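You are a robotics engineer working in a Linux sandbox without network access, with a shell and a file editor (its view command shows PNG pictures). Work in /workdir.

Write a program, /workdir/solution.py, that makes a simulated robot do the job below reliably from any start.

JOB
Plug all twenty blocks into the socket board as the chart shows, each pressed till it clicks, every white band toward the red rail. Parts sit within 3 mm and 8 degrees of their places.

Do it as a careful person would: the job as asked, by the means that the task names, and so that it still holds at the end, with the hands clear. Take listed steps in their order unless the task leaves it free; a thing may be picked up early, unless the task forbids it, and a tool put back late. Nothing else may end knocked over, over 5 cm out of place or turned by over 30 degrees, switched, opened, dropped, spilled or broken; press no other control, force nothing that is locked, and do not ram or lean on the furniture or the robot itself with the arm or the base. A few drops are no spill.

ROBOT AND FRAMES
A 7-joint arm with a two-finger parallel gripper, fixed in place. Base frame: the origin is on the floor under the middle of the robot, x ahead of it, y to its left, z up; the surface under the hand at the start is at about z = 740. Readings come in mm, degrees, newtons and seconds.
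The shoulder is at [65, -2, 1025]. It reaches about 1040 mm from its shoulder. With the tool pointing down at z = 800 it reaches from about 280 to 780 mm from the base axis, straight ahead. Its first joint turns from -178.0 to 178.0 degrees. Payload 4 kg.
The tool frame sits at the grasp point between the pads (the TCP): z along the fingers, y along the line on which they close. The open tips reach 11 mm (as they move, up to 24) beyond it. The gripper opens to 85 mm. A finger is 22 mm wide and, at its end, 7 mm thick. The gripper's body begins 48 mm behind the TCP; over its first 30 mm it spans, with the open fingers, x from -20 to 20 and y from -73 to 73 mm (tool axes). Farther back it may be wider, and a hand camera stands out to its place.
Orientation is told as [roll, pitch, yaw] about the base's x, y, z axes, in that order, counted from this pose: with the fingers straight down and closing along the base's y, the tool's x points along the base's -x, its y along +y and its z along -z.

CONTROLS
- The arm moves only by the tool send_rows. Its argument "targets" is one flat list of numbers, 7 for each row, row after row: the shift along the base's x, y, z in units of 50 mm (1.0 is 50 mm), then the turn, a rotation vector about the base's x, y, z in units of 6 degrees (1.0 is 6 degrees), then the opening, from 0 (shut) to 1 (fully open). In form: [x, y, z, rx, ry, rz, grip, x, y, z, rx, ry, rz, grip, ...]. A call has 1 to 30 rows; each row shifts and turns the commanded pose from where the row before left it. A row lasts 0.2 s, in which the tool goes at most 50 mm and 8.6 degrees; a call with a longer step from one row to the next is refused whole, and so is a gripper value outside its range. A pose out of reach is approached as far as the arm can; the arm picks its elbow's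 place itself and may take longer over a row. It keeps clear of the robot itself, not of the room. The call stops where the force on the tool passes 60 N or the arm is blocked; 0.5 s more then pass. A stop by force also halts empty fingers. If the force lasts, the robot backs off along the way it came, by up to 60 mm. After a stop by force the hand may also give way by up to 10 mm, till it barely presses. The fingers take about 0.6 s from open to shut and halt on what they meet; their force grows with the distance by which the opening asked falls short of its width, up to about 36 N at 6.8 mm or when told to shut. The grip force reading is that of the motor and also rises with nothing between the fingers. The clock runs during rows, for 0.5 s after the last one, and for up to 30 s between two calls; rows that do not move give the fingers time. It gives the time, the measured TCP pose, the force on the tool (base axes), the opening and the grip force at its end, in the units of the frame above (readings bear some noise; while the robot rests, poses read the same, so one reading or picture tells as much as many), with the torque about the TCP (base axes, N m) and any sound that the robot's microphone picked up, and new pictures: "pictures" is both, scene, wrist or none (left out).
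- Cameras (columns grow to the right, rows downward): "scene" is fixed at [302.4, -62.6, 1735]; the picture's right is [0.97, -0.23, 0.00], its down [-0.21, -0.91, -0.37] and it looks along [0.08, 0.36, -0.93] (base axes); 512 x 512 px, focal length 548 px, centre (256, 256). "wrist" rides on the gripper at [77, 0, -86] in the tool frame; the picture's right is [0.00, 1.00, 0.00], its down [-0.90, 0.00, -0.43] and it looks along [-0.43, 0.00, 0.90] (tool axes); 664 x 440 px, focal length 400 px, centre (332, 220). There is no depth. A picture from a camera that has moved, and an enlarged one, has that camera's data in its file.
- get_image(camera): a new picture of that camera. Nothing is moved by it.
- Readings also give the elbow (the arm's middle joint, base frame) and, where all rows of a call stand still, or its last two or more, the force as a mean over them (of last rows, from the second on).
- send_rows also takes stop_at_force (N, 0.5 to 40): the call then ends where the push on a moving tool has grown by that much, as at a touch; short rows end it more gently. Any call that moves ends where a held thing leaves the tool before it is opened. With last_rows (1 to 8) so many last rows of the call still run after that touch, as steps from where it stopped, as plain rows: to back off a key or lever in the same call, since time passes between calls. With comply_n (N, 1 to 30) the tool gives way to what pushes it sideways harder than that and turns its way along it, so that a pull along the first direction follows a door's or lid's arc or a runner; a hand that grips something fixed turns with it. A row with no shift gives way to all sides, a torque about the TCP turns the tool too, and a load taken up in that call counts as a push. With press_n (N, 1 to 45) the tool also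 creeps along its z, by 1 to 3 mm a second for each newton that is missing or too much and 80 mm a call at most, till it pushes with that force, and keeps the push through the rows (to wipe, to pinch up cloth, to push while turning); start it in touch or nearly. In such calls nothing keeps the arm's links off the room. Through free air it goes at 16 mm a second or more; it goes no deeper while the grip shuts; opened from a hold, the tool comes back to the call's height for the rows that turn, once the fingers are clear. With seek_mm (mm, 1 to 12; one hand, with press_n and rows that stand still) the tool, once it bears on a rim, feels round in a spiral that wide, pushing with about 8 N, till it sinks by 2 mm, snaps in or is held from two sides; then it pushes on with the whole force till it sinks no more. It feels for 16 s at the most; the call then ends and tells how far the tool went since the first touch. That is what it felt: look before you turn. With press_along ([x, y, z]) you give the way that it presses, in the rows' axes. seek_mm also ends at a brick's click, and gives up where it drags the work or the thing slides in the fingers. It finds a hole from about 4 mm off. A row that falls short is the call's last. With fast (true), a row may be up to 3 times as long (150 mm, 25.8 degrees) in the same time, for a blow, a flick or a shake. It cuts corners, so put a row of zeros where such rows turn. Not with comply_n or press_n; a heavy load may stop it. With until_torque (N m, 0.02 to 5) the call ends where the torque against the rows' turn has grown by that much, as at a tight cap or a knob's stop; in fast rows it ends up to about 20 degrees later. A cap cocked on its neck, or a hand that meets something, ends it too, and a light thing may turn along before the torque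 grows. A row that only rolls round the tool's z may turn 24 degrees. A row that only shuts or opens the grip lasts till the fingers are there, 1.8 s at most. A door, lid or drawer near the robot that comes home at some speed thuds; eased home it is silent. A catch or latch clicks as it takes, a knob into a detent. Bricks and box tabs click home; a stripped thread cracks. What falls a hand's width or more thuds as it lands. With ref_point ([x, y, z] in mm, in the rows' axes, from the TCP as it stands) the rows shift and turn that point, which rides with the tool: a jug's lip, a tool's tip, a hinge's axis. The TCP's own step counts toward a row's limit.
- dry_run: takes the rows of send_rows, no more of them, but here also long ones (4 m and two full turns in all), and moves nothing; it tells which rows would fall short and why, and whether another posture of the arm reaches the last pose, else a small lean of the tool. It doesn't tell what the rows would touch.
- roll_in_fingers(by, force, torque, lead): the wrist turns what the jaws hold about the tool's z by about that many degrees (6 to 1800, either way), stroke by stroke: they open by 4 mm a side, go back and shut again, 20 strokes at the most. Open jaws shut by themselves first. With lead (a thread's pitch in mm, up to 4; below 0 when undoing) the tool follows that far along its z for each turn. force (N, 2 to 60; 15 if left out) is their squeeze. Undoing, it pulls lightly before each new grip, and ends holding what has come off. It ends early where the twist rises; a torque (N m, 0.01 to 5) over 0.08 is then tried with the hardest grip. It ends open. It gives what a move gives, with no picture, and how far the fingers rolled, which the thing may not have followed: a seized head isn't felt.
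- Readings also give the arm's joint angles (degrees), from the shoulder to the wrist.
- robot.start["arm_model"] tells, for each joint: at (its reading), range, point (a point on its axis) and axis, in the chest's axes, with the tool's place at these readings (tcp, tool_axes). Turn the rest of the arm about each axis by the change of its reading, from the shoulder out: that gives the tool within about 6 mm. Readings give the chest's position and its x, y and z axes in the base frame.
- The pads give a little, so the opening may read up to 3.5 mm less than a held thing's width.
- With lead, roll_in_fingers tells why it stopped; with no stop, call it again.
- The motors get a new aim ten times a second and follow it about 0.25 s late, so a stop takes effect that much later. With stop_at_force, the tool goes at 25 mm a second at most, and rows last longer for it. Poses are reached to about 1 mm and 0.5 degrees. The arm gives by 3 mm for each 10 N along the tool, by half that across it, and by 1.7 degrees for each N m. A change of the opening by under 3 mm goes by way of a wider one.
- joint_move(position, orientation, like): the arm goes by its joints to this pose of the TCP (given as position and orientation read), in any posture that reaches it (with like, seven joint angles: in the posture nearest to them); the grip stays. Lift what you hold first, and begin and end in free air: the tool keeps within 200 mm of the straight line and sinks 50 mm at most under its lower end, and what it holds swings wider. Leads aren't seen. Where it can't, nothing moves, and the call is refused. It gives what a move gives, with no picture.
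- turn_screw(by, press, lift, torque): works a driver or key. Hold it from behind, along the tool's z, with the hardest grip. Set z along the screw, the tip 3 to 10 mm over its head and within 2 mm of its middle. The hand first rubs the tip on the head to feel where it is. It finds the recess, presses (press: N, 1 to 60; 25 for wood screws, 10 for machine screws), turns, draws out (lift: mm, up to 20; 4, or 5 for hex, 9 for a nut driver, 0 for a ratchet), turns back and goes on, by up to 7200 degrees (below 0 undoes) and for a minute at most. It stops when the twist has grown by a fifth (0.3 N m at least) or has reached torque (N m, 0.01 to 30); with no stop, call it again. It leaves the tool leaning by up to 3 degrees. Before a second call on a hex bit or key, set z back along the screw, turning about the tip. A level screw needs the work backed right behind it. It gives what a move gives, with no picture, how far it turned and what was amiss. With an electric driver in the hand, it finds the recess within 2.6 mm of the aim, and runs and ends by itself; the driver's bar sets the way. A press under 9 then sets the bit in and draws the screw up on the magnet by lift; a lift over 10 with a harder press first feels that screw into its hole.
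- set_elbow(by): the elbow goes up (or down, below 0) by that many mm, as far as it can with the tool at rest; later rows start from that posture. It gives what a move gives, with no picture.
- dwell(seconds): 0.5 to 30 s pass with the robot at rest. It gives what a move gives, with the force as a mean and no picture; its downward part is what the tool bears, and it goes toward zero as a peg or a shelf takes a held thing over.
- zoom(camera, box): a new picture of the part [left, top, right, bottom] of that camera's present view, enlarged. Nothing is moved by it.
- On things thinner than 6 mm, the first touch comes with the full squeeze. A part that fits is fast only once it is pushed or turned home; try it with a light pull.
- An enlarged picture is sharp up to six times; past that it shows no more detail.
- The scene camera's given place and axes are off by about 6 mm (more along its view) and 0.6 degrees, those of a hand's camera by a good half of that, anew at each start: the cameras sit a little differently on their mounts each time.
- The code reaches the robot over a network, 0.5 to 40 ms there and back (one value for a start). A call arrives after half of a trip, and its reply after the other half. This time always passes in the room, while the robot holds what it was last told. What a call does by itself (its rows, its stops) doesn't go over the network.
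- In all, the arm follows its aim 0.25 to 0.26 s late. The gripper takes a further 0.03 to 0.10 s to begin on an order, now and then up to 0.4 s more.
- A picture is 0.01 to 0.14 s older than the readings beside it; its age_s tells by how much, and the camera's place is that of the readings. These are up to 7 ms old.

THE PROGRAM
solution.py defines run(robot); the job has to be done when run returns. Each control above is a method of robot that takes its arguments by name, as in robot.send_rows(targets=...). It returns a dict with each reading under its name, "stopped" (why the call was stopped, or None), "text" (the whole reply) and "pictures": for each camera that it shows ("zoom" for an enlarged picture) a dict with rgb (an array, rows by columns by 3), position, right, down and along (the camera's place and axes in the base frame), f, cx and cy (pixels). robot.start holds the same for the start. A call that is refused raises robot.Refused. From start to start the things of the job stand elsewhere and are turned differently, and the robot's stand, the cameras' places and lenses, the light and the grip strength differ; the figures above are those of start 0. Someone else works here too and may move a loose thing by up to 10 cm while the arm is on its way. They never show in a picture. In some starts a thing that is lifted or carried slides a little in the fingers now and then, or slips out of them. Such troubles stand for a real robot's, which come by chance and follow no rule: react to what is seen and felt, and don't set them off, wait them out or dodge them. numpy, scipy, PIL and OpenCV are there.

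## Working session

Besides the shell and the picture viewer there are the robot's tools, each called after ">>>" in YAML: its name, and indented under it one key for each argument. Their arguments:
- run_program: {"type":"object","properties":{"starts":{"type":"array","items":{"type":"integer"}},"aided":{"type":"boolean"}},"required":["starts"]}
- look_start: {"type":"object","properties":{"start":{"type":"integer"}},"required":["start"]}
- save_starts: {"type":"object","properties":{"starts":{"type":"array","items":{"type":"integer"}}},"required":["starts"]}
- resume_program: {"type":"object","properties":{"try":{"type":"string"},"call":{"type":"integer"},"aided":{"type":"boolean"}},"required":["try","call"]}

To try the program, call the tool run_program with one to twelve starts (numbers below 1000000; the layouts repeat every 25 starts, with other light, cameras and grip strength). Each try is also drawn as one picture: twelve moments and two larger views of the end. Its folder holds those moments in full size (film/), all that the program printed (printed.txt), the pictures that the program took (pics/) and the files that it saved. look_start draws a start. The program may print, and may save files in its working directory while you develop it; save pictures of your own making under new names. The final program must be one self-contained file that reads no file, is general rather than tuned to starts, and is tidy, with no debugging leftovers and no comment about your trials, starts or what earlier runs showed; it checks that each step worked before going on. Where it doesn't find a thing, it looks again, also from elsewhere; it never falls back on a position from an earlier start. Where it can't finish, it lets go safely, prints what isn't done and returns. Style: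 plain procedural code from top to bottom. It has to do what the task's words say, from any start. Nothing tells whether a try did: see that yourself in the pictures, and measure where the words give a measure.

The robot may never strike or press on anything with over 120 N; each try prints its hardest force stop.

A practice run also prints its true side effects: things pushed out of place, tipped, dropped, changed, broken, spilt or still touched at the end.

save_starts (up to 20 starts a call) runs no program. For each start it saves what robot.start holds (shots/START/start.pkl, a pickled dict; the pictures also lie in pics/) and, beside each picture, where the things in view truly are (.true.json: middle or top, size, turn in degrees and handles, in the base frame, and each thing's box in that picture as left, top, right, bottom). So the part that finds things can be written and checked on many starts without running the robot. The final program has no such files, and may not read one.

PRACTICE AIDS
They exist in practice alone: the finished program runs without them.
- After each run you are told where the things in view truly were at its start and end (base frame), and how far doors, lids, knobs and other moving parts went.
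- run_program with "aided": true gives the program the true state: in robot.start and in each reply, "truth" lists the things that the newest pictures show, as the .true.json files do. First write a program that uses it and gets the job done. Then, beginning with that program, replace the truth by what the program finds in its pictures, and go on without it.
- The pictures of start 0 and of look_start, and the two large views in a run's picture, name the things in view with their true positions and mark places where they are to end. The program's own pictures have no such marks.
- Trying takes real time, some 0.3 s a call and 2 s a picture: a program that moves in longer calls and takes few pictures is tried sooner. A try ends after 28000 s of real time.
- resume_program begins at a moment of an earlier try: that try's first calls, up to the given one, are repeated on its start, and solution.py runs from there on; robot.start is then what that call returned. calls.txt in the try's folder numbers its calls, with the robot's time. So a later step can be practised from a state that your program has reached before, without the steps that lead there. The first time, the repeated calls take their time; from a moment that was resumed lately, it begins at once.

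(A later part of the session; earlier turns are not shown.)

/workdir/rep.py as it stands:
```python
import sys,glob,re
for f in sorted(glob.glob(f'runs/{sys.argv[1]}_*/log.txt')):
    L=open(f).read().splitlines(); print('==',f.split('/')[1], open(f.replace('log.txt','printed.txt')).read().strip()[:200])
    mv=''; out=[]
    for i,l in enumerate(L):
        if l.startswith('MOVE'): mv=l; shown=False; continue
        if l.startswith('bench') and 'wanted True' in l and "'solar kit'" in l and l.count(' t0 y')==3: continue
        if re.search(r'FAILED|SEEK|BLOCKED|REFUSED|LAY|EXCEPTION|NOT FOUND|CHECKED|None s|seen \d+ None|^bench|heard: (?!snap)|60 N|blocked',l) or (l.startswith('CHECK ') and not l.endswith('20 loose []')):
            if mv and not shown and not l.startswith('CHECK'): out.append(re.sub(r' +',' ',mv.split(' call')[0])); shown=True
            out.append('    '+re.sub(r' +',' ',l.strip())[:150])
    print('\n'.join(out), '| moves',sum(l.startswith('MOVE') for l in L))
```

```bash
cd /workdir; ls; ls src; wc -l src/*.py; python rep.py 014 2>&1 | tail -150
```

```text
__pycache__
bf.py
boards.pkl
build.sh
cal0.py
chartm.py
cols.pkl
dat.py
ex.py
f1.py
f2.py
f3.py
f4.py
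f5.py
f6.py
f7.py
f8.py
g1.py
g2.py
g3.py
g4.py
geo.py
h1.py
h2.py
kin.py
m2.py
m3.py
mont.py
o1.txt
o2.txt
pics
rect.py
rep.py
runs
shots
solution.py
src
st.py
start0
t1.py
tr.py
upright.pkl
v
collect.py
dev.py
p1_base.py
p2_bench.py
p3_edges.py
p4_blocks.py
p5_room.py
p6_plan.py
p7_look.py
p8_work.py
t1.py
   57 src/collect.py
  102 src/dev.py
  432 src/p1_base.py
  163 src/p2_bench.py
  104 src/p3_edges.py
  323 src/p4_blocks.py
   99 src/p5_room.py
  239 src/p6_plan.py
  141 src/p7_look.py
  262 src/p8_work.py
   15 src/t1.py
 1937 total
    travel FAILED [-256.2 59.6 279.3] t155 y-66 calls 0 258.3 [ 41.5 60.8 -73.8 132.8 115. 64.8 -108.2]
    travel FAILED [-247. 39.3 288.7] t167 y-66 calls 0 253.0 [ 41.5 60.8 -73.8 132.8 115. 64.8 -108.2]
    travel FAILED [-266. 81.2 274.8] t143 y-66 calls 0 270.2 [ 41.5 60.8 -73.8 132.8 115. 64.8 -108.2]
    travel FAILED [-238.2 19.9 303.8] t180 y-66 calls 0 255.2 [ 41.5 60.8 -73.8 132.8 115. 64.8 -108.2]
    travel FAILED [-257.6 139. 279.3] t155 y-68 calls 0 315.6 [ 41.5 60.8 -73.8 132.8 115. 64.8 -108.2]
    travel FAILED [-249.3 118.4 288.7] t167 y-68 calls 0 305.7 [ 41.5 60.8 -73.8 132.8 115. 64.8 -108.2]
    travel FAILED [-266.4 161.1 274.8] t143 y-68 calls 0 330.9 [ 41.5 60.8 -73.8 132.8 115. 64.8 -108.2]
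    travel FAILED [-241.3 98.5 303.8] t180 y-68 calls 0 302.2 [ 41.5 60.8 -73.8 132.8 115. 64.8 -108.2]
    travel FAILED [-255.4 20. 279.3] t155 y-64 calls 0 234.7 [ 41.5 60.8 -73.8 132.8 115. 64.8 -108.2]
    travel FAILED [-245.7 -0. 288.7] t167 y-64 calls 0 232.4 [ 41.5 60.8 -73.8 132.8 115. 64.8 -108.2]
    travel FAILED [-265.8 41.3 274.8] t143 y-64 calls 0 244.0 [ 41.5 60.8 -73.8 132.8 115. 64.8 -108.2]
    travel FAILED [-236.3 -19.2 303.8] t180 y-64 calls 0 238.2 [ 41.5 60.8 -73.8 132.8 115. 64.8 -108.2]
    travel FAILED [-254.5 -19.6 279.3] t155 y-62 calls 0 215.7 [ 41.5 60.8 -73.8 132.8 115. 64.8 -108.2]
    travel FAILED [-244.2 -39.3 288.7] t167 y-62 calls 0 217.0 [ 41.5 60.8 -73.8 132.8 115. 64.8 -108.2]
    travel FAILED [-265.5 1.5 274.8] t143 y-62 calls 0 222.0 [ 41.5 60.8 -73.8 132.8 115. 64.8 -108.2]
    travel FAILED [-234.3 -58.2 303.8] t180 y-62 calls 0 226.8 [ 41.5 60.8 -73.8 132.8 115. 64.8 -108.2]
    travel FAILED [-287.5 209.1 319.3] t155 y-68 calls 0 397.6 [ 41.5 60.8 -73.8 132.8 115. 64.8 -108.2]
    travel FAILED [-296.4 231.1 314.8] t143 y-68 calls 0 413.8 [ 41.5 60.8 -73.8 132.8 115. 64.8 -108.2]
    travel FAILED [-286.9 169.3 319.3] t155 y-67 calls 0 366.7 [ 41.5 60.8 -73.8 132.8 115. 64.8 -108.2]
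    travel FAILED [-278.2 148.8 328.7] t167 y-67 calls 0 356.9 [ 41.5 60.8 -73.8 132.8 115. 64.8 -108.2]
    travel FAILED [-296.2 191.2 314.8] t143 y-67 calls 0 381.8 [ 41.5 60.8 -73.8 132.8 115. 64.8 -108.2]
    travel FAILED [-296.6 271. 314.8] t143 y-69 calls 0 447.1 [ 41.5 60.8 -73.8 132.8 115. 64.8 -108.2]
    travel FAILED [-286.3 129.6 319.3] t155 y-66 calls 0 337.7 [ 41.5 60.8 -73.8 132.8 115. 64.8 -108.2]
    travel FAILED [-277.1 109.3 328.7] t167 y-66 calls 0 329.6 [ 41.5 60.8 -73.8 132.8 115. 64.8 -108.2]
    travel FAILED [-296. 151.2 314.8] t143 y-66 calls 0 351.5 [ 41.5 60.8 -73.8 132.8 115. 64.8 -108.2]
    travel FAILED [-285.6 89.9 319.3] t155 y-64 calls 0 311.0 [ 41.5 60.8 -73.8 132.8 115. 64.8 -108.2]
    travel FAILED [-275.9 69.8 328.7] t167 y-64 calls 0 305.0 [ 41.5 60.8 -73.8 132.8 115. 64.8 -108.2]
    travel FAILED [-295.8 111.3 314.8] t143 y-64 calls 0 323.2 [ 41.5 60.8 -73.8 132.8 115. 64.8 -108.2]
    travel FAILED [-266.7 50.6 343.8] t180 y-64 calls 0 306.1 [ 41.5 60.8 -73.8 132.8 115. 64.8 -108.2]
    travel FAILED [-181.7 207.7 319.3] t155 y-76 calls 0 398.8 [ 41.5 60.8 -73.8 132.8 115. 64.8 -108.2]
    travel FAILED [-176.1 186.1 328.7] t167 y-76 calls 0 388.8 [ 41.5 60.8 -73.8 132.8 115. 64.8 -108.2]
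    travel FAILED [-187.6 230.7 314.8] t143 y-76 calls 0 413.8 [ 41.5 60.8 -73.8 132.8 115. 64.8 -108.2]
    travel FAILED [-181.2 167.8 319.3] t155 y-75 calls 0 368.2 [ 41.5 60.8 -73.8 132.8 115. 64.8 -108.2]
    travel FAILED [-175.4 146.3 328.7] t167 y-75 calls 0 359.8 [ 41.5 60.8 -73.8 132.8 115. 64.8 -108.2]
    travel FAILED [-187.5 190.7 314.8] t143 y-75 calls 0 381.9 [ 41.5 60.8 -73.8 132.8 115. 64.8 -108.2]
    travel FAILED [-182.1 247.6 319.3] t155 y-76 calls 0 431.0 [ 41.5 60.8 -73.8 132.8 115. 64.8 -108.2]
    travel FAILED [-187.7 270.7 314.8] t143 y-76 calls 0 447.1 [ 41.5 60.8 -73.8 132.8 115. 64.8 -108.2]
    travel FAILED [-180.8 128. 319.3] t155 y-74 calls 0 339.5 [ 41.5 60.8 -73.8 132.8 115. 64.8 -108.2]
    travel FAILED [-174.6 106.5 328.7] t167 y-74 calls 0 333.2 [ 41.5 60.8 -73.8 132.8 115. 64.8 -108.2]
    travel FAILED [-187.3 150.8 314.8] t143 y-74 calls 0 351.6 [ 41.5 60.8 -73.8 132.8 115. 64.8 -108.2]
    travel FAILED [-168.7 86. 343.8] t180 y-74 calls 0 333.4 [ 41.5 60.8 -73.8 132.8 115. 64.8 -108.2]
    travel FAILED [-180.2 88.1 319.3] t155 y-73 calls 0 313.4 [ 41.5 60.8 -73.8 132.8 115. 64.8 -108.2]
    travel FAILED [-173.7 66.8 328.7] t167 y-73 calls 0 309.4 [ 41.5 60.8 -73.8 132.8 115. 64.8 -108.2]
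    travel FAILED [-187.2 110.8 314.8] t143 y-73 calls 0 323.5 [ 41.5 60.8 -73.8 132.8 115. 64.8 -108.2]
    travel FAILED [-167.4 46.4 343.8] t180 y-73 calls 0 312.4 [ 41.5 60.8 -73.8 132.8 115. 64.8 -108.2]
    travel FAILED [220.5 208. 319.3] t155 y-107 calls 0 608.7 [ 41.5 60.8 -73.8 132.8 115. 64.8 -108.2]
    travel FAILED [214.1 186.7 328.7] t167 y-107 calls 0 596.8 [ 41.5 60.8 -73.8 132.8 115. 64.8 -108.2]
    travel FAILED [227.2 230.8 314.8] t143 y-107 calls 0 624.2 [ 41.5 60.8 -73.8 132.8 115. 64.8 -108.2]
    travel FAILED [220. 168.2 319.3] t155 y-107 calls 0 588.7 [ 41.5 60.8 -73.8 132.8 115. 64.8 -108.2]
    travel FAILED [213.3 146.9 328.7] t167 y-107 calls 0 577.6 [ 41.5 60.8 -73.8 132.8 115. 64.8 -108.2]
    travel FAILED [227.1 190.8 314.8] t143 y-107 calls 0 603.4 [ 41.5 60.8 -73.8 132.8 115. 64.8 -108.2]
    travel FAILED [206.9 126.6 343.8] t180 y-107 calls 0 570.6 [ 41.5 60.8 -73.8 132.8 115. 64.8 -108.2]
    travel FAILED [220.9 247.9 319.3] t155 y-106 calls 0 630.6 [ 41.5 60.8 -73.8 132.8 115. 64.8 -108.2]
    travel FAILED [227.4 270.7 314.8] t143 y-106 calls 0 646.8 [ 41.5 60.8 -73.8 132.8 115. 64.8 -108.2]
    travel FAILED [219.4 128.4 319.3] t155 y-108 calls 0 570.7 [ 41.5 60.8 -73.8 132.8 115. 64.8 -108.2]
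    travel FAILED [212.4 107.2 328.7] t167 y-108 calls 0 560.5 [ 41.5 60.8 -73.8 132.8 115. 64.8 -108.2]
    travel FAILED [227. 150.9 314.8] t143 y-108 calls 0 584.5 [ 41.5 60.8 -73.8 132.8 115. 64.8 -108.2]
    travel FAILED [205.6 87. 343.8] t180 y-108 calls 0 554.5 [ 41.5 60.8 -73.8 132.8 115. 64.8 -108.2]
    travel FAILED [218.8 88.6 319.3] t155 y-110 calls 0 554.9 [ 41.5 60.8 -73.8 132.8 115. 64.8 -108.2]
    travel FAILED [211.4 67.6 328.7] t167 y-110 calls 0 545.8 [ 41.5 60.8 -73.8 132.8 115. 64.8 -108.2]
    travel FAILED [226.8 110.9 314.8] t143 y-110 calls 0 567.9 [ 41.5 60.8 -73.8 132.8 115. 64.8 -108.2]
    travel FAILED [204.2 47.4 343.8] t180 y-110 calls 0 540.8 [ 41.5 60.8 -73.8 132.8 115. 64.8 -108.2]
    travel FAILED [326.5 209.5 319.3] t155 y-114 calls 0 693.5 [ 41.5 60.8 -73.8 132.8 115. 64.8 -108.2]
    travel FAILED [336.1 231.2 314.8] t143 y-114 calls 0 710.1 [ 41.5 60.8 -73.8 132.8 115. 64.8 -108.2]
    travel FAILED [325.8 169.8 319.3] t155 y-115 calls 0 675.8 [ 41.5 60.8 -73.8 132.8 115. 64.8 -108.2]
    travel FAILED [316.4 149.6 328.7] t167 y-115 calls 0 663.2 [ 41.5 60.8 -73.8 132.8 115. 64.8 -108.2]
    travel FAILED [335.9 191.3 314.8] t143 y-115 calls 0 691.8 [ 41.5 60.8 -73.8 132.8 115. 64.8 -108.2]
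    travel FAILED [327. 249.3 319.3] t155 y-113 calls 0 713.0 [ 41.5 60.8 -73.8 132.8 115. 64.8 -108.2]
    travel FAILED [336.3 271.1 314.8] t143 y-113 calls 0 730.1 [ 41.5 60.8 -73.8 132.8 115. 64.8 -108.2]
    travel FAILED [325.2 130.1 319.3] t155 y-116 calls 0 659.9 [ 41.5 60.8 -73.8 132.8 115. 64.8 -108.2]
    travel FAILED [315.2 110.2 328.7] t167 y-116 calls 0 647.9 [ 41.5 60.8 -73.8 132.8 115. 64.8 -108.2]
    travel FAILED [335.7 151.4 314.8] t143 y-116 calls 0 675.3 [ 41.5 60.8 -73.8 132.8 115. 64.8 -108.2]
    travel FAILED [305.7 91. 343.8] t180 y-116 calls 0 639.5 [ 41.5 60.8 -73.8 132.8 115. 64.8 -108.2]
    travel FAILED [324.4 90.5 319.3] t155 y-118 calls 0 646.1 [ 41.5 60.8 -73.8 132.8 115. 64.8 -108.2]
    travel FAILED [314. 70.8 328.7] t167 y-118 calls 0 634.7 [ 41.5 60.8 -73.8 132.8 115. 64.8 -108.2]
    travel FAILED [335.5 111.5 314.8] t143 y-118 calls 0 660.9 [ 41.5 60.8 -73.8 132.8 115. 64.8 -108.2]
    travel FAILED [304. 51.9 343.8] t180 y-118 calls 0 627.0 [ 41.5 60.8 -73.8 132.8 115. 64.8 -108.2]
    NOT FOUND ['toggle', 'resistor', 'diode', 'red lamp', 'push button', 'link', 'power resistor', 'green lamp', 'toggle', 'dimmer', 'resistor', 'yellow l
    CHECK 0 loose []
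    travel FAILED [-112. -49.8 179.4] t163 y-92 calls 0 172.9 [ 41.5 60.8 -73.8 132.8 115. 64.8 -108.2]
    travel FAILED [-111.7 -81.9 165.8] t152 y-94 calls 0 157.7 [ 41.5 60.8 -73.8 132.8 115. 64.8 -108.2]
    travel FAILED [-112.3 -15.6 186.1] t170 y-90 calls 0 190.4 [ 41.5 60.8 -73.8 132.8 115. 64.8 -108.2]
    travel FAILED [ 1.4 -151.2 281.8] t146 y-89 calls 0 318.6 [ 41.5 60.8 -73.8 132.8 115. 64.8 -108.2]
    travel FAILED [ 0.9 -93.5 307.5] t158 y-89 calls 0 332.2 [ 41.5 60.8 -73.8 132.8 115. 64.8 -108.2]
    travel FAILED [ 0.8 -85.3 248.1] t158 y-89 calls 0 295.7 [ 41.5 60.8 -73.8 132.8 115. 64.8 -108.2]
    travel FAILED [112.9 -47.8 179.4] t163 y-87 calls 0 373.9 [ 41.5 60.8 -73.8 132.8 115. 64.8 -108.2]
    travel FAILED [113.2 -79.9 165.8] t152 y-85 calls 0 367.1 [ 41.5 60.8 -73.8 132.8 115. 64.8 -108.2]
    travel FAILED [112.6 -13.6 186.1] t170 y-89 calls 0 382.3 [ 41.5 60.8 -73.8 132.8 115. 64.8 -108.2]
    travel FAILED [ -0.1 7.7 214.9] t176 y-89 calls 0 299.8 [ 41.5 60.8 -73.8 132.8 115. 64.8 -108.2]
    travel FAILED [ 0.3 -33. 212.2] t172 y-89 calls 0 285.8 [ 41.5 60.8 -73.8 132.8 115. 64.8 -108.2]
    travel FAILED [ -0.4 48.1 209. ] t164 y-89 calls 0 314.8 [ 41.5 60.8 -73.8 132.8 115. 64.8 -108.2]
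    NOT FOUND ['toggle', 'resistor', 'diode', 'red lamp', 'push button', 'link', 'power resistor', 'green lamp', 'toggle', 'dimmer', 'resistor', 'yellow l
    CHECKED 0 call 155 t 348.8 real 442 cpu 133
    travel FAILED [ 0.1 -32.4 259. ] t154 y-90 calls 0 309.8 [ 41.5 60.8 -73.8 132.8 115. 64.8 -108.2] | moves 20
== 014_start122 Not done: these blocks are not plugged in: resistor
MOVE 4 capacitor [-178.4 -76.1 26. ] t90 y0 c5.1/6.1 w34/47 tw0 60>30 cell 18
    travel FAILED [ 68.1 -24.9 112. ] t150 y-0 calls 0 234.0 [ -0.1 72.4 -59.9 112.3 5.5 -13.8 69.5]
    travel FAILED [ 68.1 -24.9 112. ] t150 y-0 calls 3 279.6 [ 25.7 16.5 -1.9 110.8 101.9 -51. -64.3]
    travel FAILED [ 68.1 -24.9 112. ] t150 y-0 calls 1 357.8 [ 26.5 10.1 -0.6 100.4 113.4 -56.7 -84. ]
    travel FAILED [-136.3 -77.1 112. ] t150 y-180 calls 1 413.8 [ 27.5 7.4 0.1 86.9 121.5 -63.9 -100.6]
    travel FAILED [-136.2 -137.1 112. ] t150 y-180 calls 1 506.3 [ 27.9 8.2 1. 69.5 126.6 -73.7 -115.1]
    LAY DOWN
    travel FAILED [140. -40. 115.] t180 y-53 calls 1 629.8 [ 28.5 13.6 2.1 44.7 128.8 -85.8 -130.5]
    travel FAILED [140. -60. 115.] t180 y-53 calls 0 628.9 [ 28.5 13.6 2.1 44.7 128.8 -85.8 -130.5]
    travel FAILED [-140. -80. 115.] t180 y-53 calls 0 591.3 [ 28.5 13.6 2.1 44.7 128.8 -85.8 -130.5]
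    travel FAILED [140. -80. 115.] t180 y-53 calls 0 628.7 [ 28.5 13.6 2.1 44.7 128.8 -85.8 -130.5]
    travel FAILED [160. -40. 115.] t180 y-53 calls 0 637.1 [ 28.5 13.6 2.1 44.7 128.8 -85.8 -130.5]
    travel FAILED [160. -60. 115.] t180 y-53 calls 0 636.3 [ 28.5 13.6 2.1 44.7 128.8 -85.8 -130.5]
    DELIVER FAILED 47.0 [-81.4 -78.5 87.7] t120 y-0
MOVE 9 resistor [-178.2 103.3 26. ] t90 y-180 c2.3/15.6 w34/47 tw0 8>8 cell None
    refit resistor 1 [73] None s0.55 p-0.57 e0.74
    TAKE FAILED
    NOT FOUND ['resistor']
MOVE 13 light sensor [266.3 -3.8 23. ] t0 y-4 c1.1/1.5 w18/31 tw0 0>0 cell 16
    push SEEK [-0.5 -0.1 19.3 -0.1 -0.2 -0.1] left 1.6 [0.4 0.7 0.9] heard: snap
MOVE 21 green lamp [123.5 33.9 23.9] t5 y105 c1.8/2.0 w18/31 tw0 5>0 cell 7
    push SEEK [ 0.4 0.1 18.8 -0.3 0.1 0.1] left 2.5 [-0.9 0.1 0.3] heard: snap
MOVE 25 push button [256.8 157.2 23. ] t0 y-173 c1.8/6.4 w34/47 tw0 15>15 cell 12
    set_down 12 [42. 75. 28.] t0 y-0 BLOCKED [ 2.4 0.8 21.3 1.8 -1.6 -1.9] [ 0.8 -0.6 0.3]
    LAY DOWN
    DELIVER FAILED 45.6 [ 80.1 -158.5 88.8] t180 y-53
    NOT FOUND ['resistor']
MOVE 27 push button [-152.2 103.6 25. ] t0 y-180 c1.6/2.0 w18/31 tw0 8>8 cell 12
    TAKE FAILED
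MOVE 34 resistor [-177.1 -77.7 26. ] t90 y-180 c4.3/9.8 w34/47 tw0 45>45 cell 10
    refit resistor 1 [159] None s0.80 p-0.35 e0.82
    TAKE FAILED
    NOT FOUND ['resistor']
MOVE 36 diode [-204. 104.4 25. ] t0 y-180 c1.9/2.3 w18/31 tw0 15>15 cell 2
    travel FAILED [-204. 98.2 93.6] t165 y-90 calls 0 90.1 [ 29. 65.7 -33.8 47.8 15.6 54.9 42.6]
    TAKE FAILED
    NOT FOUND ['resistor']
    CHECK 19 loose []
MOVE 37 diode [-204.3 104.8 25. ] t0 y-180 c1.9/2.3 w18/31 tw0 15>15 cell 2
    NOT FOUND ['resistor']
    CHECKED 19 call 876 t 1650.0 real 992 cpu 107
    NOT FOUND ['resistor']
    CHECK 19 loose []
    NOT FOUND ['resistor']
    CHECKED 19 call 935 t 1740.9 real 1044 cpu 117
    NOT FOUND ['resistor']
    CHECK 19 loose []
    NOT FOUND ['resistor']
    CHECKED 19 call 994 t 1831.1 real 1095 cpu 127
    NOT FOUND ['resistor']
    CHECK 19 loose []
    NOT FOUND ['resistor']
    CHECKED 19 call 1053 t 1920.4 real 1145 cpu 138 | moves 37
== 014_start123 
    CHECKED 20 call 486 t 885.6 real 622 cpu 64 | moves 23
```

```bash
cd /workdir; cat runs/014_start112/log.txt | cut -c1-260 | head -80; echo ------; cat runs/014_start121/log.txt | cut -c1-260 | head -80
```

```text
      joints [ 52.  -7.   0. 137.  11.  26. -21.] [170.7  14.7 111.2 133.4 -29.   29.4  23.2] 148.9
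bench [501.6 296.6 740. ] t0 y-45 robot [-145.  -564.4] views 29 racks ['[-178.3  -19.8   -0. ] t0 y-0', '[177.8 -19.    0. ] t0 y0'] ['chart', 'solar kit'] wanted True 71 120.1 86
  find 32 views [-380. -250.    9.] [480. 330.  39.] 20 missing 17 s
      red lamp [ 247.4 -161.3    9. ] t90 y-9 S2.45 s0.61 p0.96
      yellow lamp [   6.  -187.8   23. ] t0 y92 S2.39 s0.67 p0.97
      light sensor [248.6 103.7  23. ] t0 y-125 S2.37 s0.66 p0.90
      dimmer [-151.5   23.4   25. ] t0 y178 S2.36 s0.70 p0.86
      resistor [115.6  45.4  11.4] t69 y-0 S2.25 s0.71 p0.83
      green lamp [109.6 142.7  23. ] t0 y-26 S2.21 s0.60 p0.93
      capacitor [  39.  -140.4   23. ] t0 y162 S2.20 s0.73 p0.74
      diode [  -5.9 -131.9   23. ] t0 y-33 S2.18 s0.72 p0.70
      resistor [ 36.1 183.   11.3] t114 y-102 S2.17 s0.69 p0.65
      diode [  87.2 -170.8   23. ] t0 y89 S2.17 s0.71 p0.73
      power resistor [-101.8 -144.8   23. ] t0 y17 S2.12 s0.58 p0.91
      buzzer [-239.4 -129.2   23. ] t0 y121 S2.03 s0.66 p0.76
      power resistor [-111.   133.8   23. ] t0 y149 S2.03 s0.58 p0.93
      link [238.2 -65.   11.6] t115 y163 S1.97 s0.58 p0.50
      bulb [-232.2  -72.7   23. ] t0 y10 S1.88 s0.64 p0.67
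      push button [281.1   3.1  23. ] t0 y1 S1.86 s0.55 p0.74
      toggle [277.6 202.9  23. ] t0 y91 S1.81 s0.56 p0.57
      push button [-145.1 -202.4   23. ] t0 y107 S1.77 s0.64 p0.53
      toggle [ -52.2 -187.8   23. ] t0 y-55 S1.66 s0.61 p0.30
      link [ 310.6 -109.7   10.9] t123 y100 S1.57 s0.51 p0.52
  find 10 views [ 222.4 -186.3    9. ] [ 272.4 -136.3   59. ] 1 missing 1 s
      red lamp [ 247.2 -161.4    9. ] t90 y-10 S2.60 s0.70 p0.96
    travel FAILED [107.6  26.6 120.7] t176 y-113 calls 0 85.1 [-15.3  48.3 -42.3  93.3  30.3  37.8 -12.2]
    travel FAILED [ 98.8   6.1 114.1] t172 y-113 calls 0 77.8 [-15.3  48.3 -42.3  93.3  30.3  37.8 -12.2]
    travel FAILED [116.7  47.9 122.6] t164 y-113 calls 0 96.4 [-15.3  48.3 -42.3  93.3  30.3  37.8 -12.2]
  find 9 views [90.6 20.4  9. ] [140.6  70.4  59. ] 1 missing 1 s
      resistor [117.6  45.5   8. ] t180 y180 S1.57 s0.53 p0.63
    travel FAILED [-46.7 151.1  89.9] t163 y-106 calls 0 277.3 [-15.3  48.3 -42.3  93.3  30.3  37.8 -12.2]
    travel FAILED [-73.6 133.2 121.8] t152 y-108 calls 0 289.5 [-15.3  48.3 -42.3  93.3  30.3  37.8 -12.2]
    travel FAILED [-61.5 183.2 142.4] t170 y-104 calls 0 314.1 [-15.3  48.3 -42.3  93.3  30.3  37.8 -12.2]
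    travel FAILED [ 16.4 101.9  85. ] t146 y-104 calls 0 197.5 [-15.3  48.3 -42.3  93.3  30.3  37.8 -12.2]
    travel FAILED [  7.   63.2 108.5] t134 y-104 calls 0 182.9 [-15.3  48.3 -42.3  93.3  30.3  37.8 -12.2]
    travel FAILED [ 18.9 112.  150.2] t158 y-104 calls 0 211.2 [-15.3  48.3 -42.3  93.3  30.3  37.8 -12.2]
    travel FAILED [ 95.  116.8  89.9] t163 y-101 calls 0 161.7 [-15.3  48.3 -42.3  93.3  30.3  37.8 -12.2]
    travel FAILED [110.8  88.6 121.8] t152 y-99 calls 0 133.3 [-15.3  48.3 -42.3  93.3  30.3  37.8 -12.2]
    travel FAILED [122.9 138.5 142.4] t170 y-103 calls 0 180.7 [-15.3  48.3 -42.3  93.3  30.3  37.8 -12.2]
    travel FAILED [ 26.  141.5 114.1] t172 y-104 calls 0 220.9 [-15.3  48.3 -42.3  93.3  30.3  37.8 -12.2]
    travel FAILED [ 21.2 121.6 102.9] t160 y-104 calls 0 208.1 [-15.3  48.3 -42.3  93.3  30.3  37.8 -12.2]
    travel FAILED [ 26.  141.5 114.1] t172 y-104 calls 0 220.9 [-15.3  48.3 -42.3  93.3  30.3  37.8 -12.2]
  find 6 views [ 11.1 158.    9. ] [ 61.1 208.   59. ] 1 missing 0 s
      resistor [ 36.  183.   11.3] t114 y-102 S2.17 s0.70 p0.64
    travel FAILED [149.6 -60.7  90.2] t163 y-130 calls 0 34.0 [-15.3  48.3 -42.3  93.3  30.3  37.8 -12.2]
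    travel FAILED [117.8 -66.1 122.1] t152 y-132 calls 0 66.6 [-15.3  48.3 -42.3  93.3  30.3  37.8 -12.2]
    travel FAILED [149.1 -25.3 142.7] t170 y-128 calls 0 54.6 [-15.3  48.3 -42.3  93.3  30.3  37.8 -12.2]
    travel FAILED [ 187.4 -131.2   85.2] t146 y-128 calls 0 104.4 [-15.3  48.3 -42.3  93.3  30.3  37.8 -12.2]
    travel FAILED [ 197.9 -117.6  100.9] t158 y-128 calls 0 95.0 [-15.3  48.3 -42.3  93.3  30.3  37.8 -12.2]
    travel FAILED [ 187.4 -131.2   85.2] t146 y-128 calls 0 104.4 [-15.3  48.3 -42.3  93.3  30.3  37.8 -12.2]
    travel FAILED [ 265.3 -149.5   90.2] t163 y-125 calls 0 157.2 [-15.3  48.3 -42.3  93.3  30.3  37.8 -12.2]
    travel FAILED [ 268.3 -181.6  122.1] t152 y-123 calls 0 187.3 [-15.3  48.3 -42.3  93.3  30.3  37.8 -12.2]
    travel FAILED [ 299.6 -140.9  142.7] t170 y-127 calls 0 183.4 [-15.3  48.3 -42.3  93.3  30.3  37.8 -12.2]
    travel FAILED [225.8 -81.2 120.9] t176 y-128 calls 0 86.5 [-15.3  48.3 -42.3  93.3  30.3  37.8 -12.2]
    travel FAILED [212.2 -98.9 114.3] t172 y-128 calls 0 88.0 [-15.3  48.3 -42.3  93.3  30.3  37.8 -12.2]
    travel FAILED [239.9 -62.8 122.8] t164 y-128 calls 0 89.4 [-15.3  48.3 -42.3  93.3  30.3  37.8 -12.2]
  find 6 views [213.2 -90.    9. ] [263.2 -40.   59. ] 1 missing 0 s
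      link [238.2 -65.   11.6] t116 y163 S1.96 s0.58 p0.49
    travel FAILED [223.3 -93.7  89.5] t163 y-137 calls 0 87.6 [-15.3  48.3 -42.3  93.3  30.3  37.8 -12.2]
    travel FAILED [191.1 -94.9 121.4] t152 y-139 calls 0 77.4 [-15.3  48.3 -42.3  93.3  30.3  37.8 -12.2]
    travel FAILED [227.4 -58.6 142. ] t170 y-135 calls 0 87.2 [-15.3  48.3 -42.3  93.3  30.3  37.8 -12.2]
    travel FAILED [ 251.6 -168.6   84.5] t146 y-135 calls 0 164.5 [-15.3  48.3 -42.3  93.3  30.3  37.8 -12.2]
    travel FAILED [ 263.7 -156.5  100.2] t158 y-135 calls 0 161.9 [-15.3  48.3 -42.3  93.3  30.3  37.8 -12.2]
    travel FAILED [ 251.6 -168.6   84.5] t146 y-135 calls 0 164.5 [-15.3  48.3 -42.3  93.3  30.3  37.8 -12.2]
    travel FAILED [ 326.4 -196.9   89.5] t163 y-133 calls 0 233.4 [-15.3  48.3 -42.3  93.3  30.3  37.8 -12.2]
    travel FAILED [ 325.1 -229.2  121.4] t152 y-131 calls 0 258.7 [-15.3  48.3 -42.3  93.3  30.3  37.8 -12.2]
    travel FAILED [ 361.5 -192.9  142. ] t170 y-135 calls 0 261.8 [-15.3  48.3 -42.3  93.3  30.3  37.8 -12.2]
    travel FAILED [ 296.2 -124.1  120.3] t176 y-135 calls 0 165.5 [-15.3  48.3 -42.3  93.3  30.3  37.8 -12.2]
    travel FAILED [ 280.4 -139.8  113.6] t172 y-135 calls 0 162.3 [-15.3  48.3 -42.3  93.3  30.3  37.8 -12.2]
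    travel FAILED [ 312.6 -107.7  122.1] t164 y-135 calls 0 171.2 [-15.3  48.3 -42.3  93.3  30.3  37.8 -12.2]
  find 5 views [ 285.6 -134.7    9. ] [335.6 -84.7  59. ] 1 missing 0 s
      link [ 310.7 -109.8   11.3] t157 y-80 S1.58 s0.57 p0.52
MOVE 1 red lamp [ 247.2 -161.4    9. ] t90 y-10 c4.6/6.6 w34/47 tw0 37>52 cell 3 call 90 t 167.1 real 247 cpu 40
      open 47.0 47.4 [0.1 0.1 0.2]
    travel FAILED [ 265.  -164.4   91.7] t143 y170 calls 0 168.6 [-15.3  48.3 -42.3  93.3  30.3  37.8 -12.2]
  TAKE FAILED
    travel FAILED [ 128.  -113.2  192.9] t163 y-137 calls 0 137.1 [-15.3  48.3 -42.3  93.3  30.3  37.8 -12.2]
    travel FAILED [ 103.6 -138.2  179. ] t152 y-139 calls 0 152.5 [-15.3  48.3 -42.3  93.3  30.3  37.8 -12.2]
    travel FAILED [153.8 -86.7 199.2] t170 y-135 calls 0 123.4 [-15.3  48.3 -42.3  93.3  30.3  37.8 -12.2]
    travel FAILED [ 164.2 -246.7  192.4] t146 y-134 calls 0 239.9 [-15.3  48.3 -42.3  93.3  30.3  37.8 -12.2]
------
bench [360.5 367.7 740.2] t0 y-45 robot [   4.7 -514.9] views 29 racks ['[-178.2  -18.7    0. ] t0 y0', '[177.9 -20.    0. ] t0 y0'] ['chart', 'solar kit'] wanted True 71 116.9 84
  find 32 views [-380. -250.    9.] [480. 330.  39.] 20 missing 16 s
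      light sensor [-19.1 131.9  23. ] t0 y-55 S2.61 s0.82 p0.93
      power resistor [-291.5 -208.7    9. ] t90 y25 S2.60 s0.66 p0.95
      resistor [-123.3  136.9   11.4] t113 y-146 S2.45 s0.80 p0.83
      yellow lamp [-240.8  -91.3   23. ] t0 y-165 S2.43 s0.77 p0.90
      diode [ -37.5 -208.8   23. ] t0 y2 S2.38 s0.73 p0.87
      dimmer [  45.5 -169.5   23. ] t0 y-61 S2.38 s0.76 p0.87
      bulb [-255.    52.1   23. ] t0 y51 S2.35 s0.78 p0.96
      push button [242.6 -81.2   9. ] t90 y-113 S2.34 s0.73 p0.74
      diode [-286.   -36.9    9. ] t90 y-150 S2.33 s0.72 p0.74
      red lamp [267.6  76.2  23. ] t0 y-176 S2.33 s0.67 p0.94
      power resistor [-209.7  203.7   23. ] t0 y-9 S2.23 s0.71 p0.87
      buzzer [-169.   231.7   23. ] t0 y-174 S2.23 s0.70 p0.82
      green lamp [122.8 -13.   24. ] t11 y-64 S2.22 s0.74 p0.82
      resistor [259.9 -46.6  11.2] t153 y71 S2.21 s0.76 p0.88
      capacitor [-114.1 -142.9   23. ] t0 y-52 S2.21 s0.72 p0.79
      toggle [-159.9  171.     9. ] t90 y141 S2.20 s0.70 p0.62
      push button [ 298.7 -190.8   23. ] t0 y169 S2.16 s0.68 p0.83
      link [ -29.4 -156.5   23. ] t0 y-122 S2.04 s0.81 p0.58
      toggle [121.1 -77.1  21.2] t26 y148 S1.86 s0.75 p0.51
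      link [ 292.3 -135.5   23. ] t0 y70 S1.80 s0.77 p0.37
      joints [124.  23.   0. 117.  28.  37. -58.] [ 29.7  44.8  15.5  54.  -12.7  57.6   4.7] 842.3
      joints [124.  17.   0. 113.  23.  46. -51.] [ 29.7  44.8  15.5  54.  -12.7  57.6   4.7] 835.8
      joints [124.  23.   0. 117.  28.  37. -58.] [ 29.   44.   15.8  45.3 -12.1  66.9   3.4] 851.9
    travel FAILED [-325.3 -310.3  132.5] t163 y-48 calls 1 851.9 [ 29.   44.   15.8  45.3 -12.1  66.9   3.4]
      joints [138.  16.   0. 125.  45.  38. -87.] [ 29.   44.   15.8  45.3 -12.1  66.9   3.4] 867.7
      joints [138.   9.   0. 120.  37.  47. -75.] [ 29.   44.   15.8  45.3 -12.1  66.9   3.4] 860.5
      joints [138.  16.   0. 125.  45.  38. -87.] [ 27.6  45.3  15.7  32.6 -12.   78.1   2.1] 877.9
    travel FAILED [-320.1 -353.5  172.5] t152 y-50 calls 1 877.9 [ 27.6  45.3  15.7  32.6 -12.   78.1   2.1]
      joints [119.  28.   0.  93.  11.  63. -36.] [ 27.6  45.3  15.7  32.6 -12.   78.1   2.1] 880.5
      joints [119.  25.   0.  87.  10.  72. -34.] [ 27.6  45.3  15.7  32.6 -12.   78.1   2.1] 871.2
      joints [121.  24.   0.  82.  10.  78. -34.] [ 27.6  45.3  15.7  32.6 -12.   78.1   2.1] 882.2
    travel FAILED [-371.4 -300.5  192.6] t170 y-46 calls 0 880.5 [ 27.6  45.3  15.7  32.6 -12.   78.1   2.1]
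      joints [103.  20.   0. 140. -75.  -5.  63.] [ 27.6  45.3  15.7  32.6 -12.   78.1   2.1] 783.9
      joints [103.  20.   0. 140. -75.  -5.  63.] [ 98.9  10.   -4.1 135.7  24.2  14.  -36.1] 54.6
      joints [103.  20.   0. 140. -75.  -5.  63.] [ 92.1   2.2 -10.8 129.6  11.9  27.  -23.3] 110.4
    travel FAILED [-245.4 -256.3   98.4] t158 y-46 calls 2 110.4 [ 92.1   2.2 -10.8 129.6  11.9  27.  -23.3]
      joints [103.  20.   0. 140. -75.  -5.  63.] [ 92.1   2.2 -10.8 129.6  11.9  27.  -23.3] 110.4
      joints [103.  20.   0. 140. -75.  -5.  63.] [101.   10.   -2.1 135.2  23.2  14.9 -35.3] 55.3
      joints [103.  20.   0. 140. -75.  -5.  63.] [ 95.5   2.6  -7.7 129.3  12.8  27.5 -24.4] 109.2
    travel FAILED [-245.4 -256.3   98.4] t158 y-46 calls 2 109.2 [ 95.5   2.6  -7.7 129.3  12.8  27.5 -24.4]
  find 7 views [-316.5 -233.7    9. ] [-266.5 -183.7   59. ] 1 missing 1 s
      power resistor [-291.3 -208.5    9. ] t90 y24 S2.66 s0.69 p1.01
  find 10 views [-148.3  111.9    9. ] [-98.3 161.9  59. ] 1 missing 1 s
      resistor [-123.4  137.    11.4] t113 y-146 S2.36 s0.81 p0.76
  find 10 views [ 217.6 -106.2    9. ] [267.6 -56.2  59. ] 1 missing 1 s
      push button [242.5 -81.2   9. ] t90 y-113 S2.33 s0.80 p0.67
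    travel FAILED [-179.2  -30.   132.5] t163 y-56 calls 0 112.1 [  41.8   60.8  -73.7  132.7  114.8   65.2 -108.7]
    travel FAILED [-138.6  -45.9  172.5] t152 y-54 calls 0 151.0 [  41.8   60.8  -73.7  132.7  114.8   65.2 -108.7]
    travel FAILED [-176.9   17.1  192.6] t170 y-58 calls 0 178.8 [  41.8   60.8  -73.7  132.7  114.8   65.2 -108.7]
    travel FAILED [-275.4  -54.4  118.4] t176 y-59 calls 0 71.5 [  41.8   60.8  -73.7  132.7  114.8   65.2 -108.7]
    travel FAILED [-263.8  -73.4  111.8] t172 y-59 calls 0 49.2 [  41.8   60.8  -73.7  132.7  114.8   65.2 -108.7]
    travel FAILED [-287.4  -34.5  120.2] t164 y-59 calls 0 93.0 [  41.8   60.8  -73.7  132.7  114.8   65.2 -108.7]
  find 8 views [-311.   -61.9    9. ] [-261.   -11.9   59. ] 1 missing 1 s
      diode [-286.   -36.8    9. ] t90 y-151 S2.35 s0.75 p0.70
    travel FAILED [171.7 -56.   89.8] t163 y-121 calls 0 418.2 [  41.8   60.8  -73.7  132.7  114.8   65.2 -108.7]
    travel FAILED [141.1 -66.3 121.7] t152 y-123 calls 0 388.5 [  41.8   60.8  -73.7  132.7  114.8   65.2 -108.7]
    travel FAILED [165.6 -21.2 142.3] t170 y-119 calls 0 422.1 [  41.8   60.8  -73.7  132.7  114.8   65.2 -108.7]
    travel FAILED [ 228.2 -104.8  100.6] t158 y-119 calls 0 471.8 [  41.8   60.8  -73.7  132.7  114.8   65.2 -108.7]
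    travel FAILED [ 228.2 -104.8  100.6] t158 y-119 calls 0 471.8 [  41.8   60.8  -73.7  132.7  114.8   65.2 -108.7]
    travel FAILED [ 299.8 -125.8   89.8] t163 y-116 calls 0 543.4 [  41.8   60.8  -73.7  132.7  114.8   65.2 -108.7]
    travel FAILED [ 307.7 -157.1  121.7] t152 y-114 calls 0 554.6 [  41.8   60.8  -73.7  132.7  114.8   65.2 -108.7]
    travel FAILED [ 332.3 -112.   142.3] t170 y-118 calls 0 578.7 [  41.8   60.8  -73.7  132.7  114.8   65.2 -108.7]
    travel FAILED [250.1 -64.5 120.6] t176 y-119 calls 0 496.7 [  41.8   60.8  -73.7  132.7  114.8   65.2 -108.7]
    travel FAILED [239.5 -84.1 114. ] t172 y-119 calls 0 484.3 [  41.8   60.8  -73.7  132.7  114.8   65.2 -108.7]
    travel FAILED [261.2 -44.1 122.4] t164 y-119 calls 0 510.0 [  41.8   60.8  -73.7  132.7  114.8   65.2 -108.7]
  find 6 views [234.9 -71.6   9. ] [284.9 -21.6  59. ] 1 missing 0 s
      resistor [259.9 -46.6  11.2] t153 y71 S2.21 s0.76 p0.88
    travel FAILED [-240.7  100.7  132.5] t163 y-79 calls 0 213.7 [  41.8   60.8  -73.7  132.7  114.8   65.2 -108.7]
    travel FAILED [-258.2   60.7  172.5] t152 y-81 calls 0 191.0 [  41.8   60.8  -73.7  132.7  114.8   65.2 -108.7]
    travel FAILED [-275.4  132.5  192.6] t170 y-77 calls 0 265.6 [  41.8   60.8  -73.7  132.7  114.8   65.2 -108.7]
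    travel FAILED [-140.5   89.9   82.6] t146 y-77 calls 0 222.2 [  41.8   60.8  -73.7  132.7  114.8   65.2 -108.7]
    travel FAILED [-131.2   51.1  106.2] t134 y-77 calls 0 195.4 [  41.8   60.8  -73.7  132.7  114.8   65.2 -108.7]
    travel FAILED [-142.9   99.9  147.9] t158 y-77 calls 0 239.2 [  41.8   60.8  -73.7  132.7  114.8   65.2 -108.7]
    travel FAILED [-56.1 145.  132.5] t163 y-74 calls 0 317.9 [  41.8   60.8  -73.7  132.7  114.8   65.2 -108.7]
    travel FAILED [-22.4 117.3 172.5] t152 y-72 calls 0 327.5 [  41.8   60.8  -73.7  132.7  114.8   65.2 -108.7]
    travel FAILED [-39.6 189.1 192.6] t170 y-76 calls 0 375.9 [  41.8   60.8  -73.7  132.7  114.8   65.2 -108.7]
    travel FAILED [-155.2  151.2  118.4] t176 y-77 calls 0 275.2 [  41.8   60.8  -73.7  132.7  114.8   65.2 -108.7]
    travel FAILED [-151.2  134.7  161.5] t172 y-77 calls 0 270.5 [  41.8   60.8  -73.7  132.7  114.8   65.2 -108.7]
```

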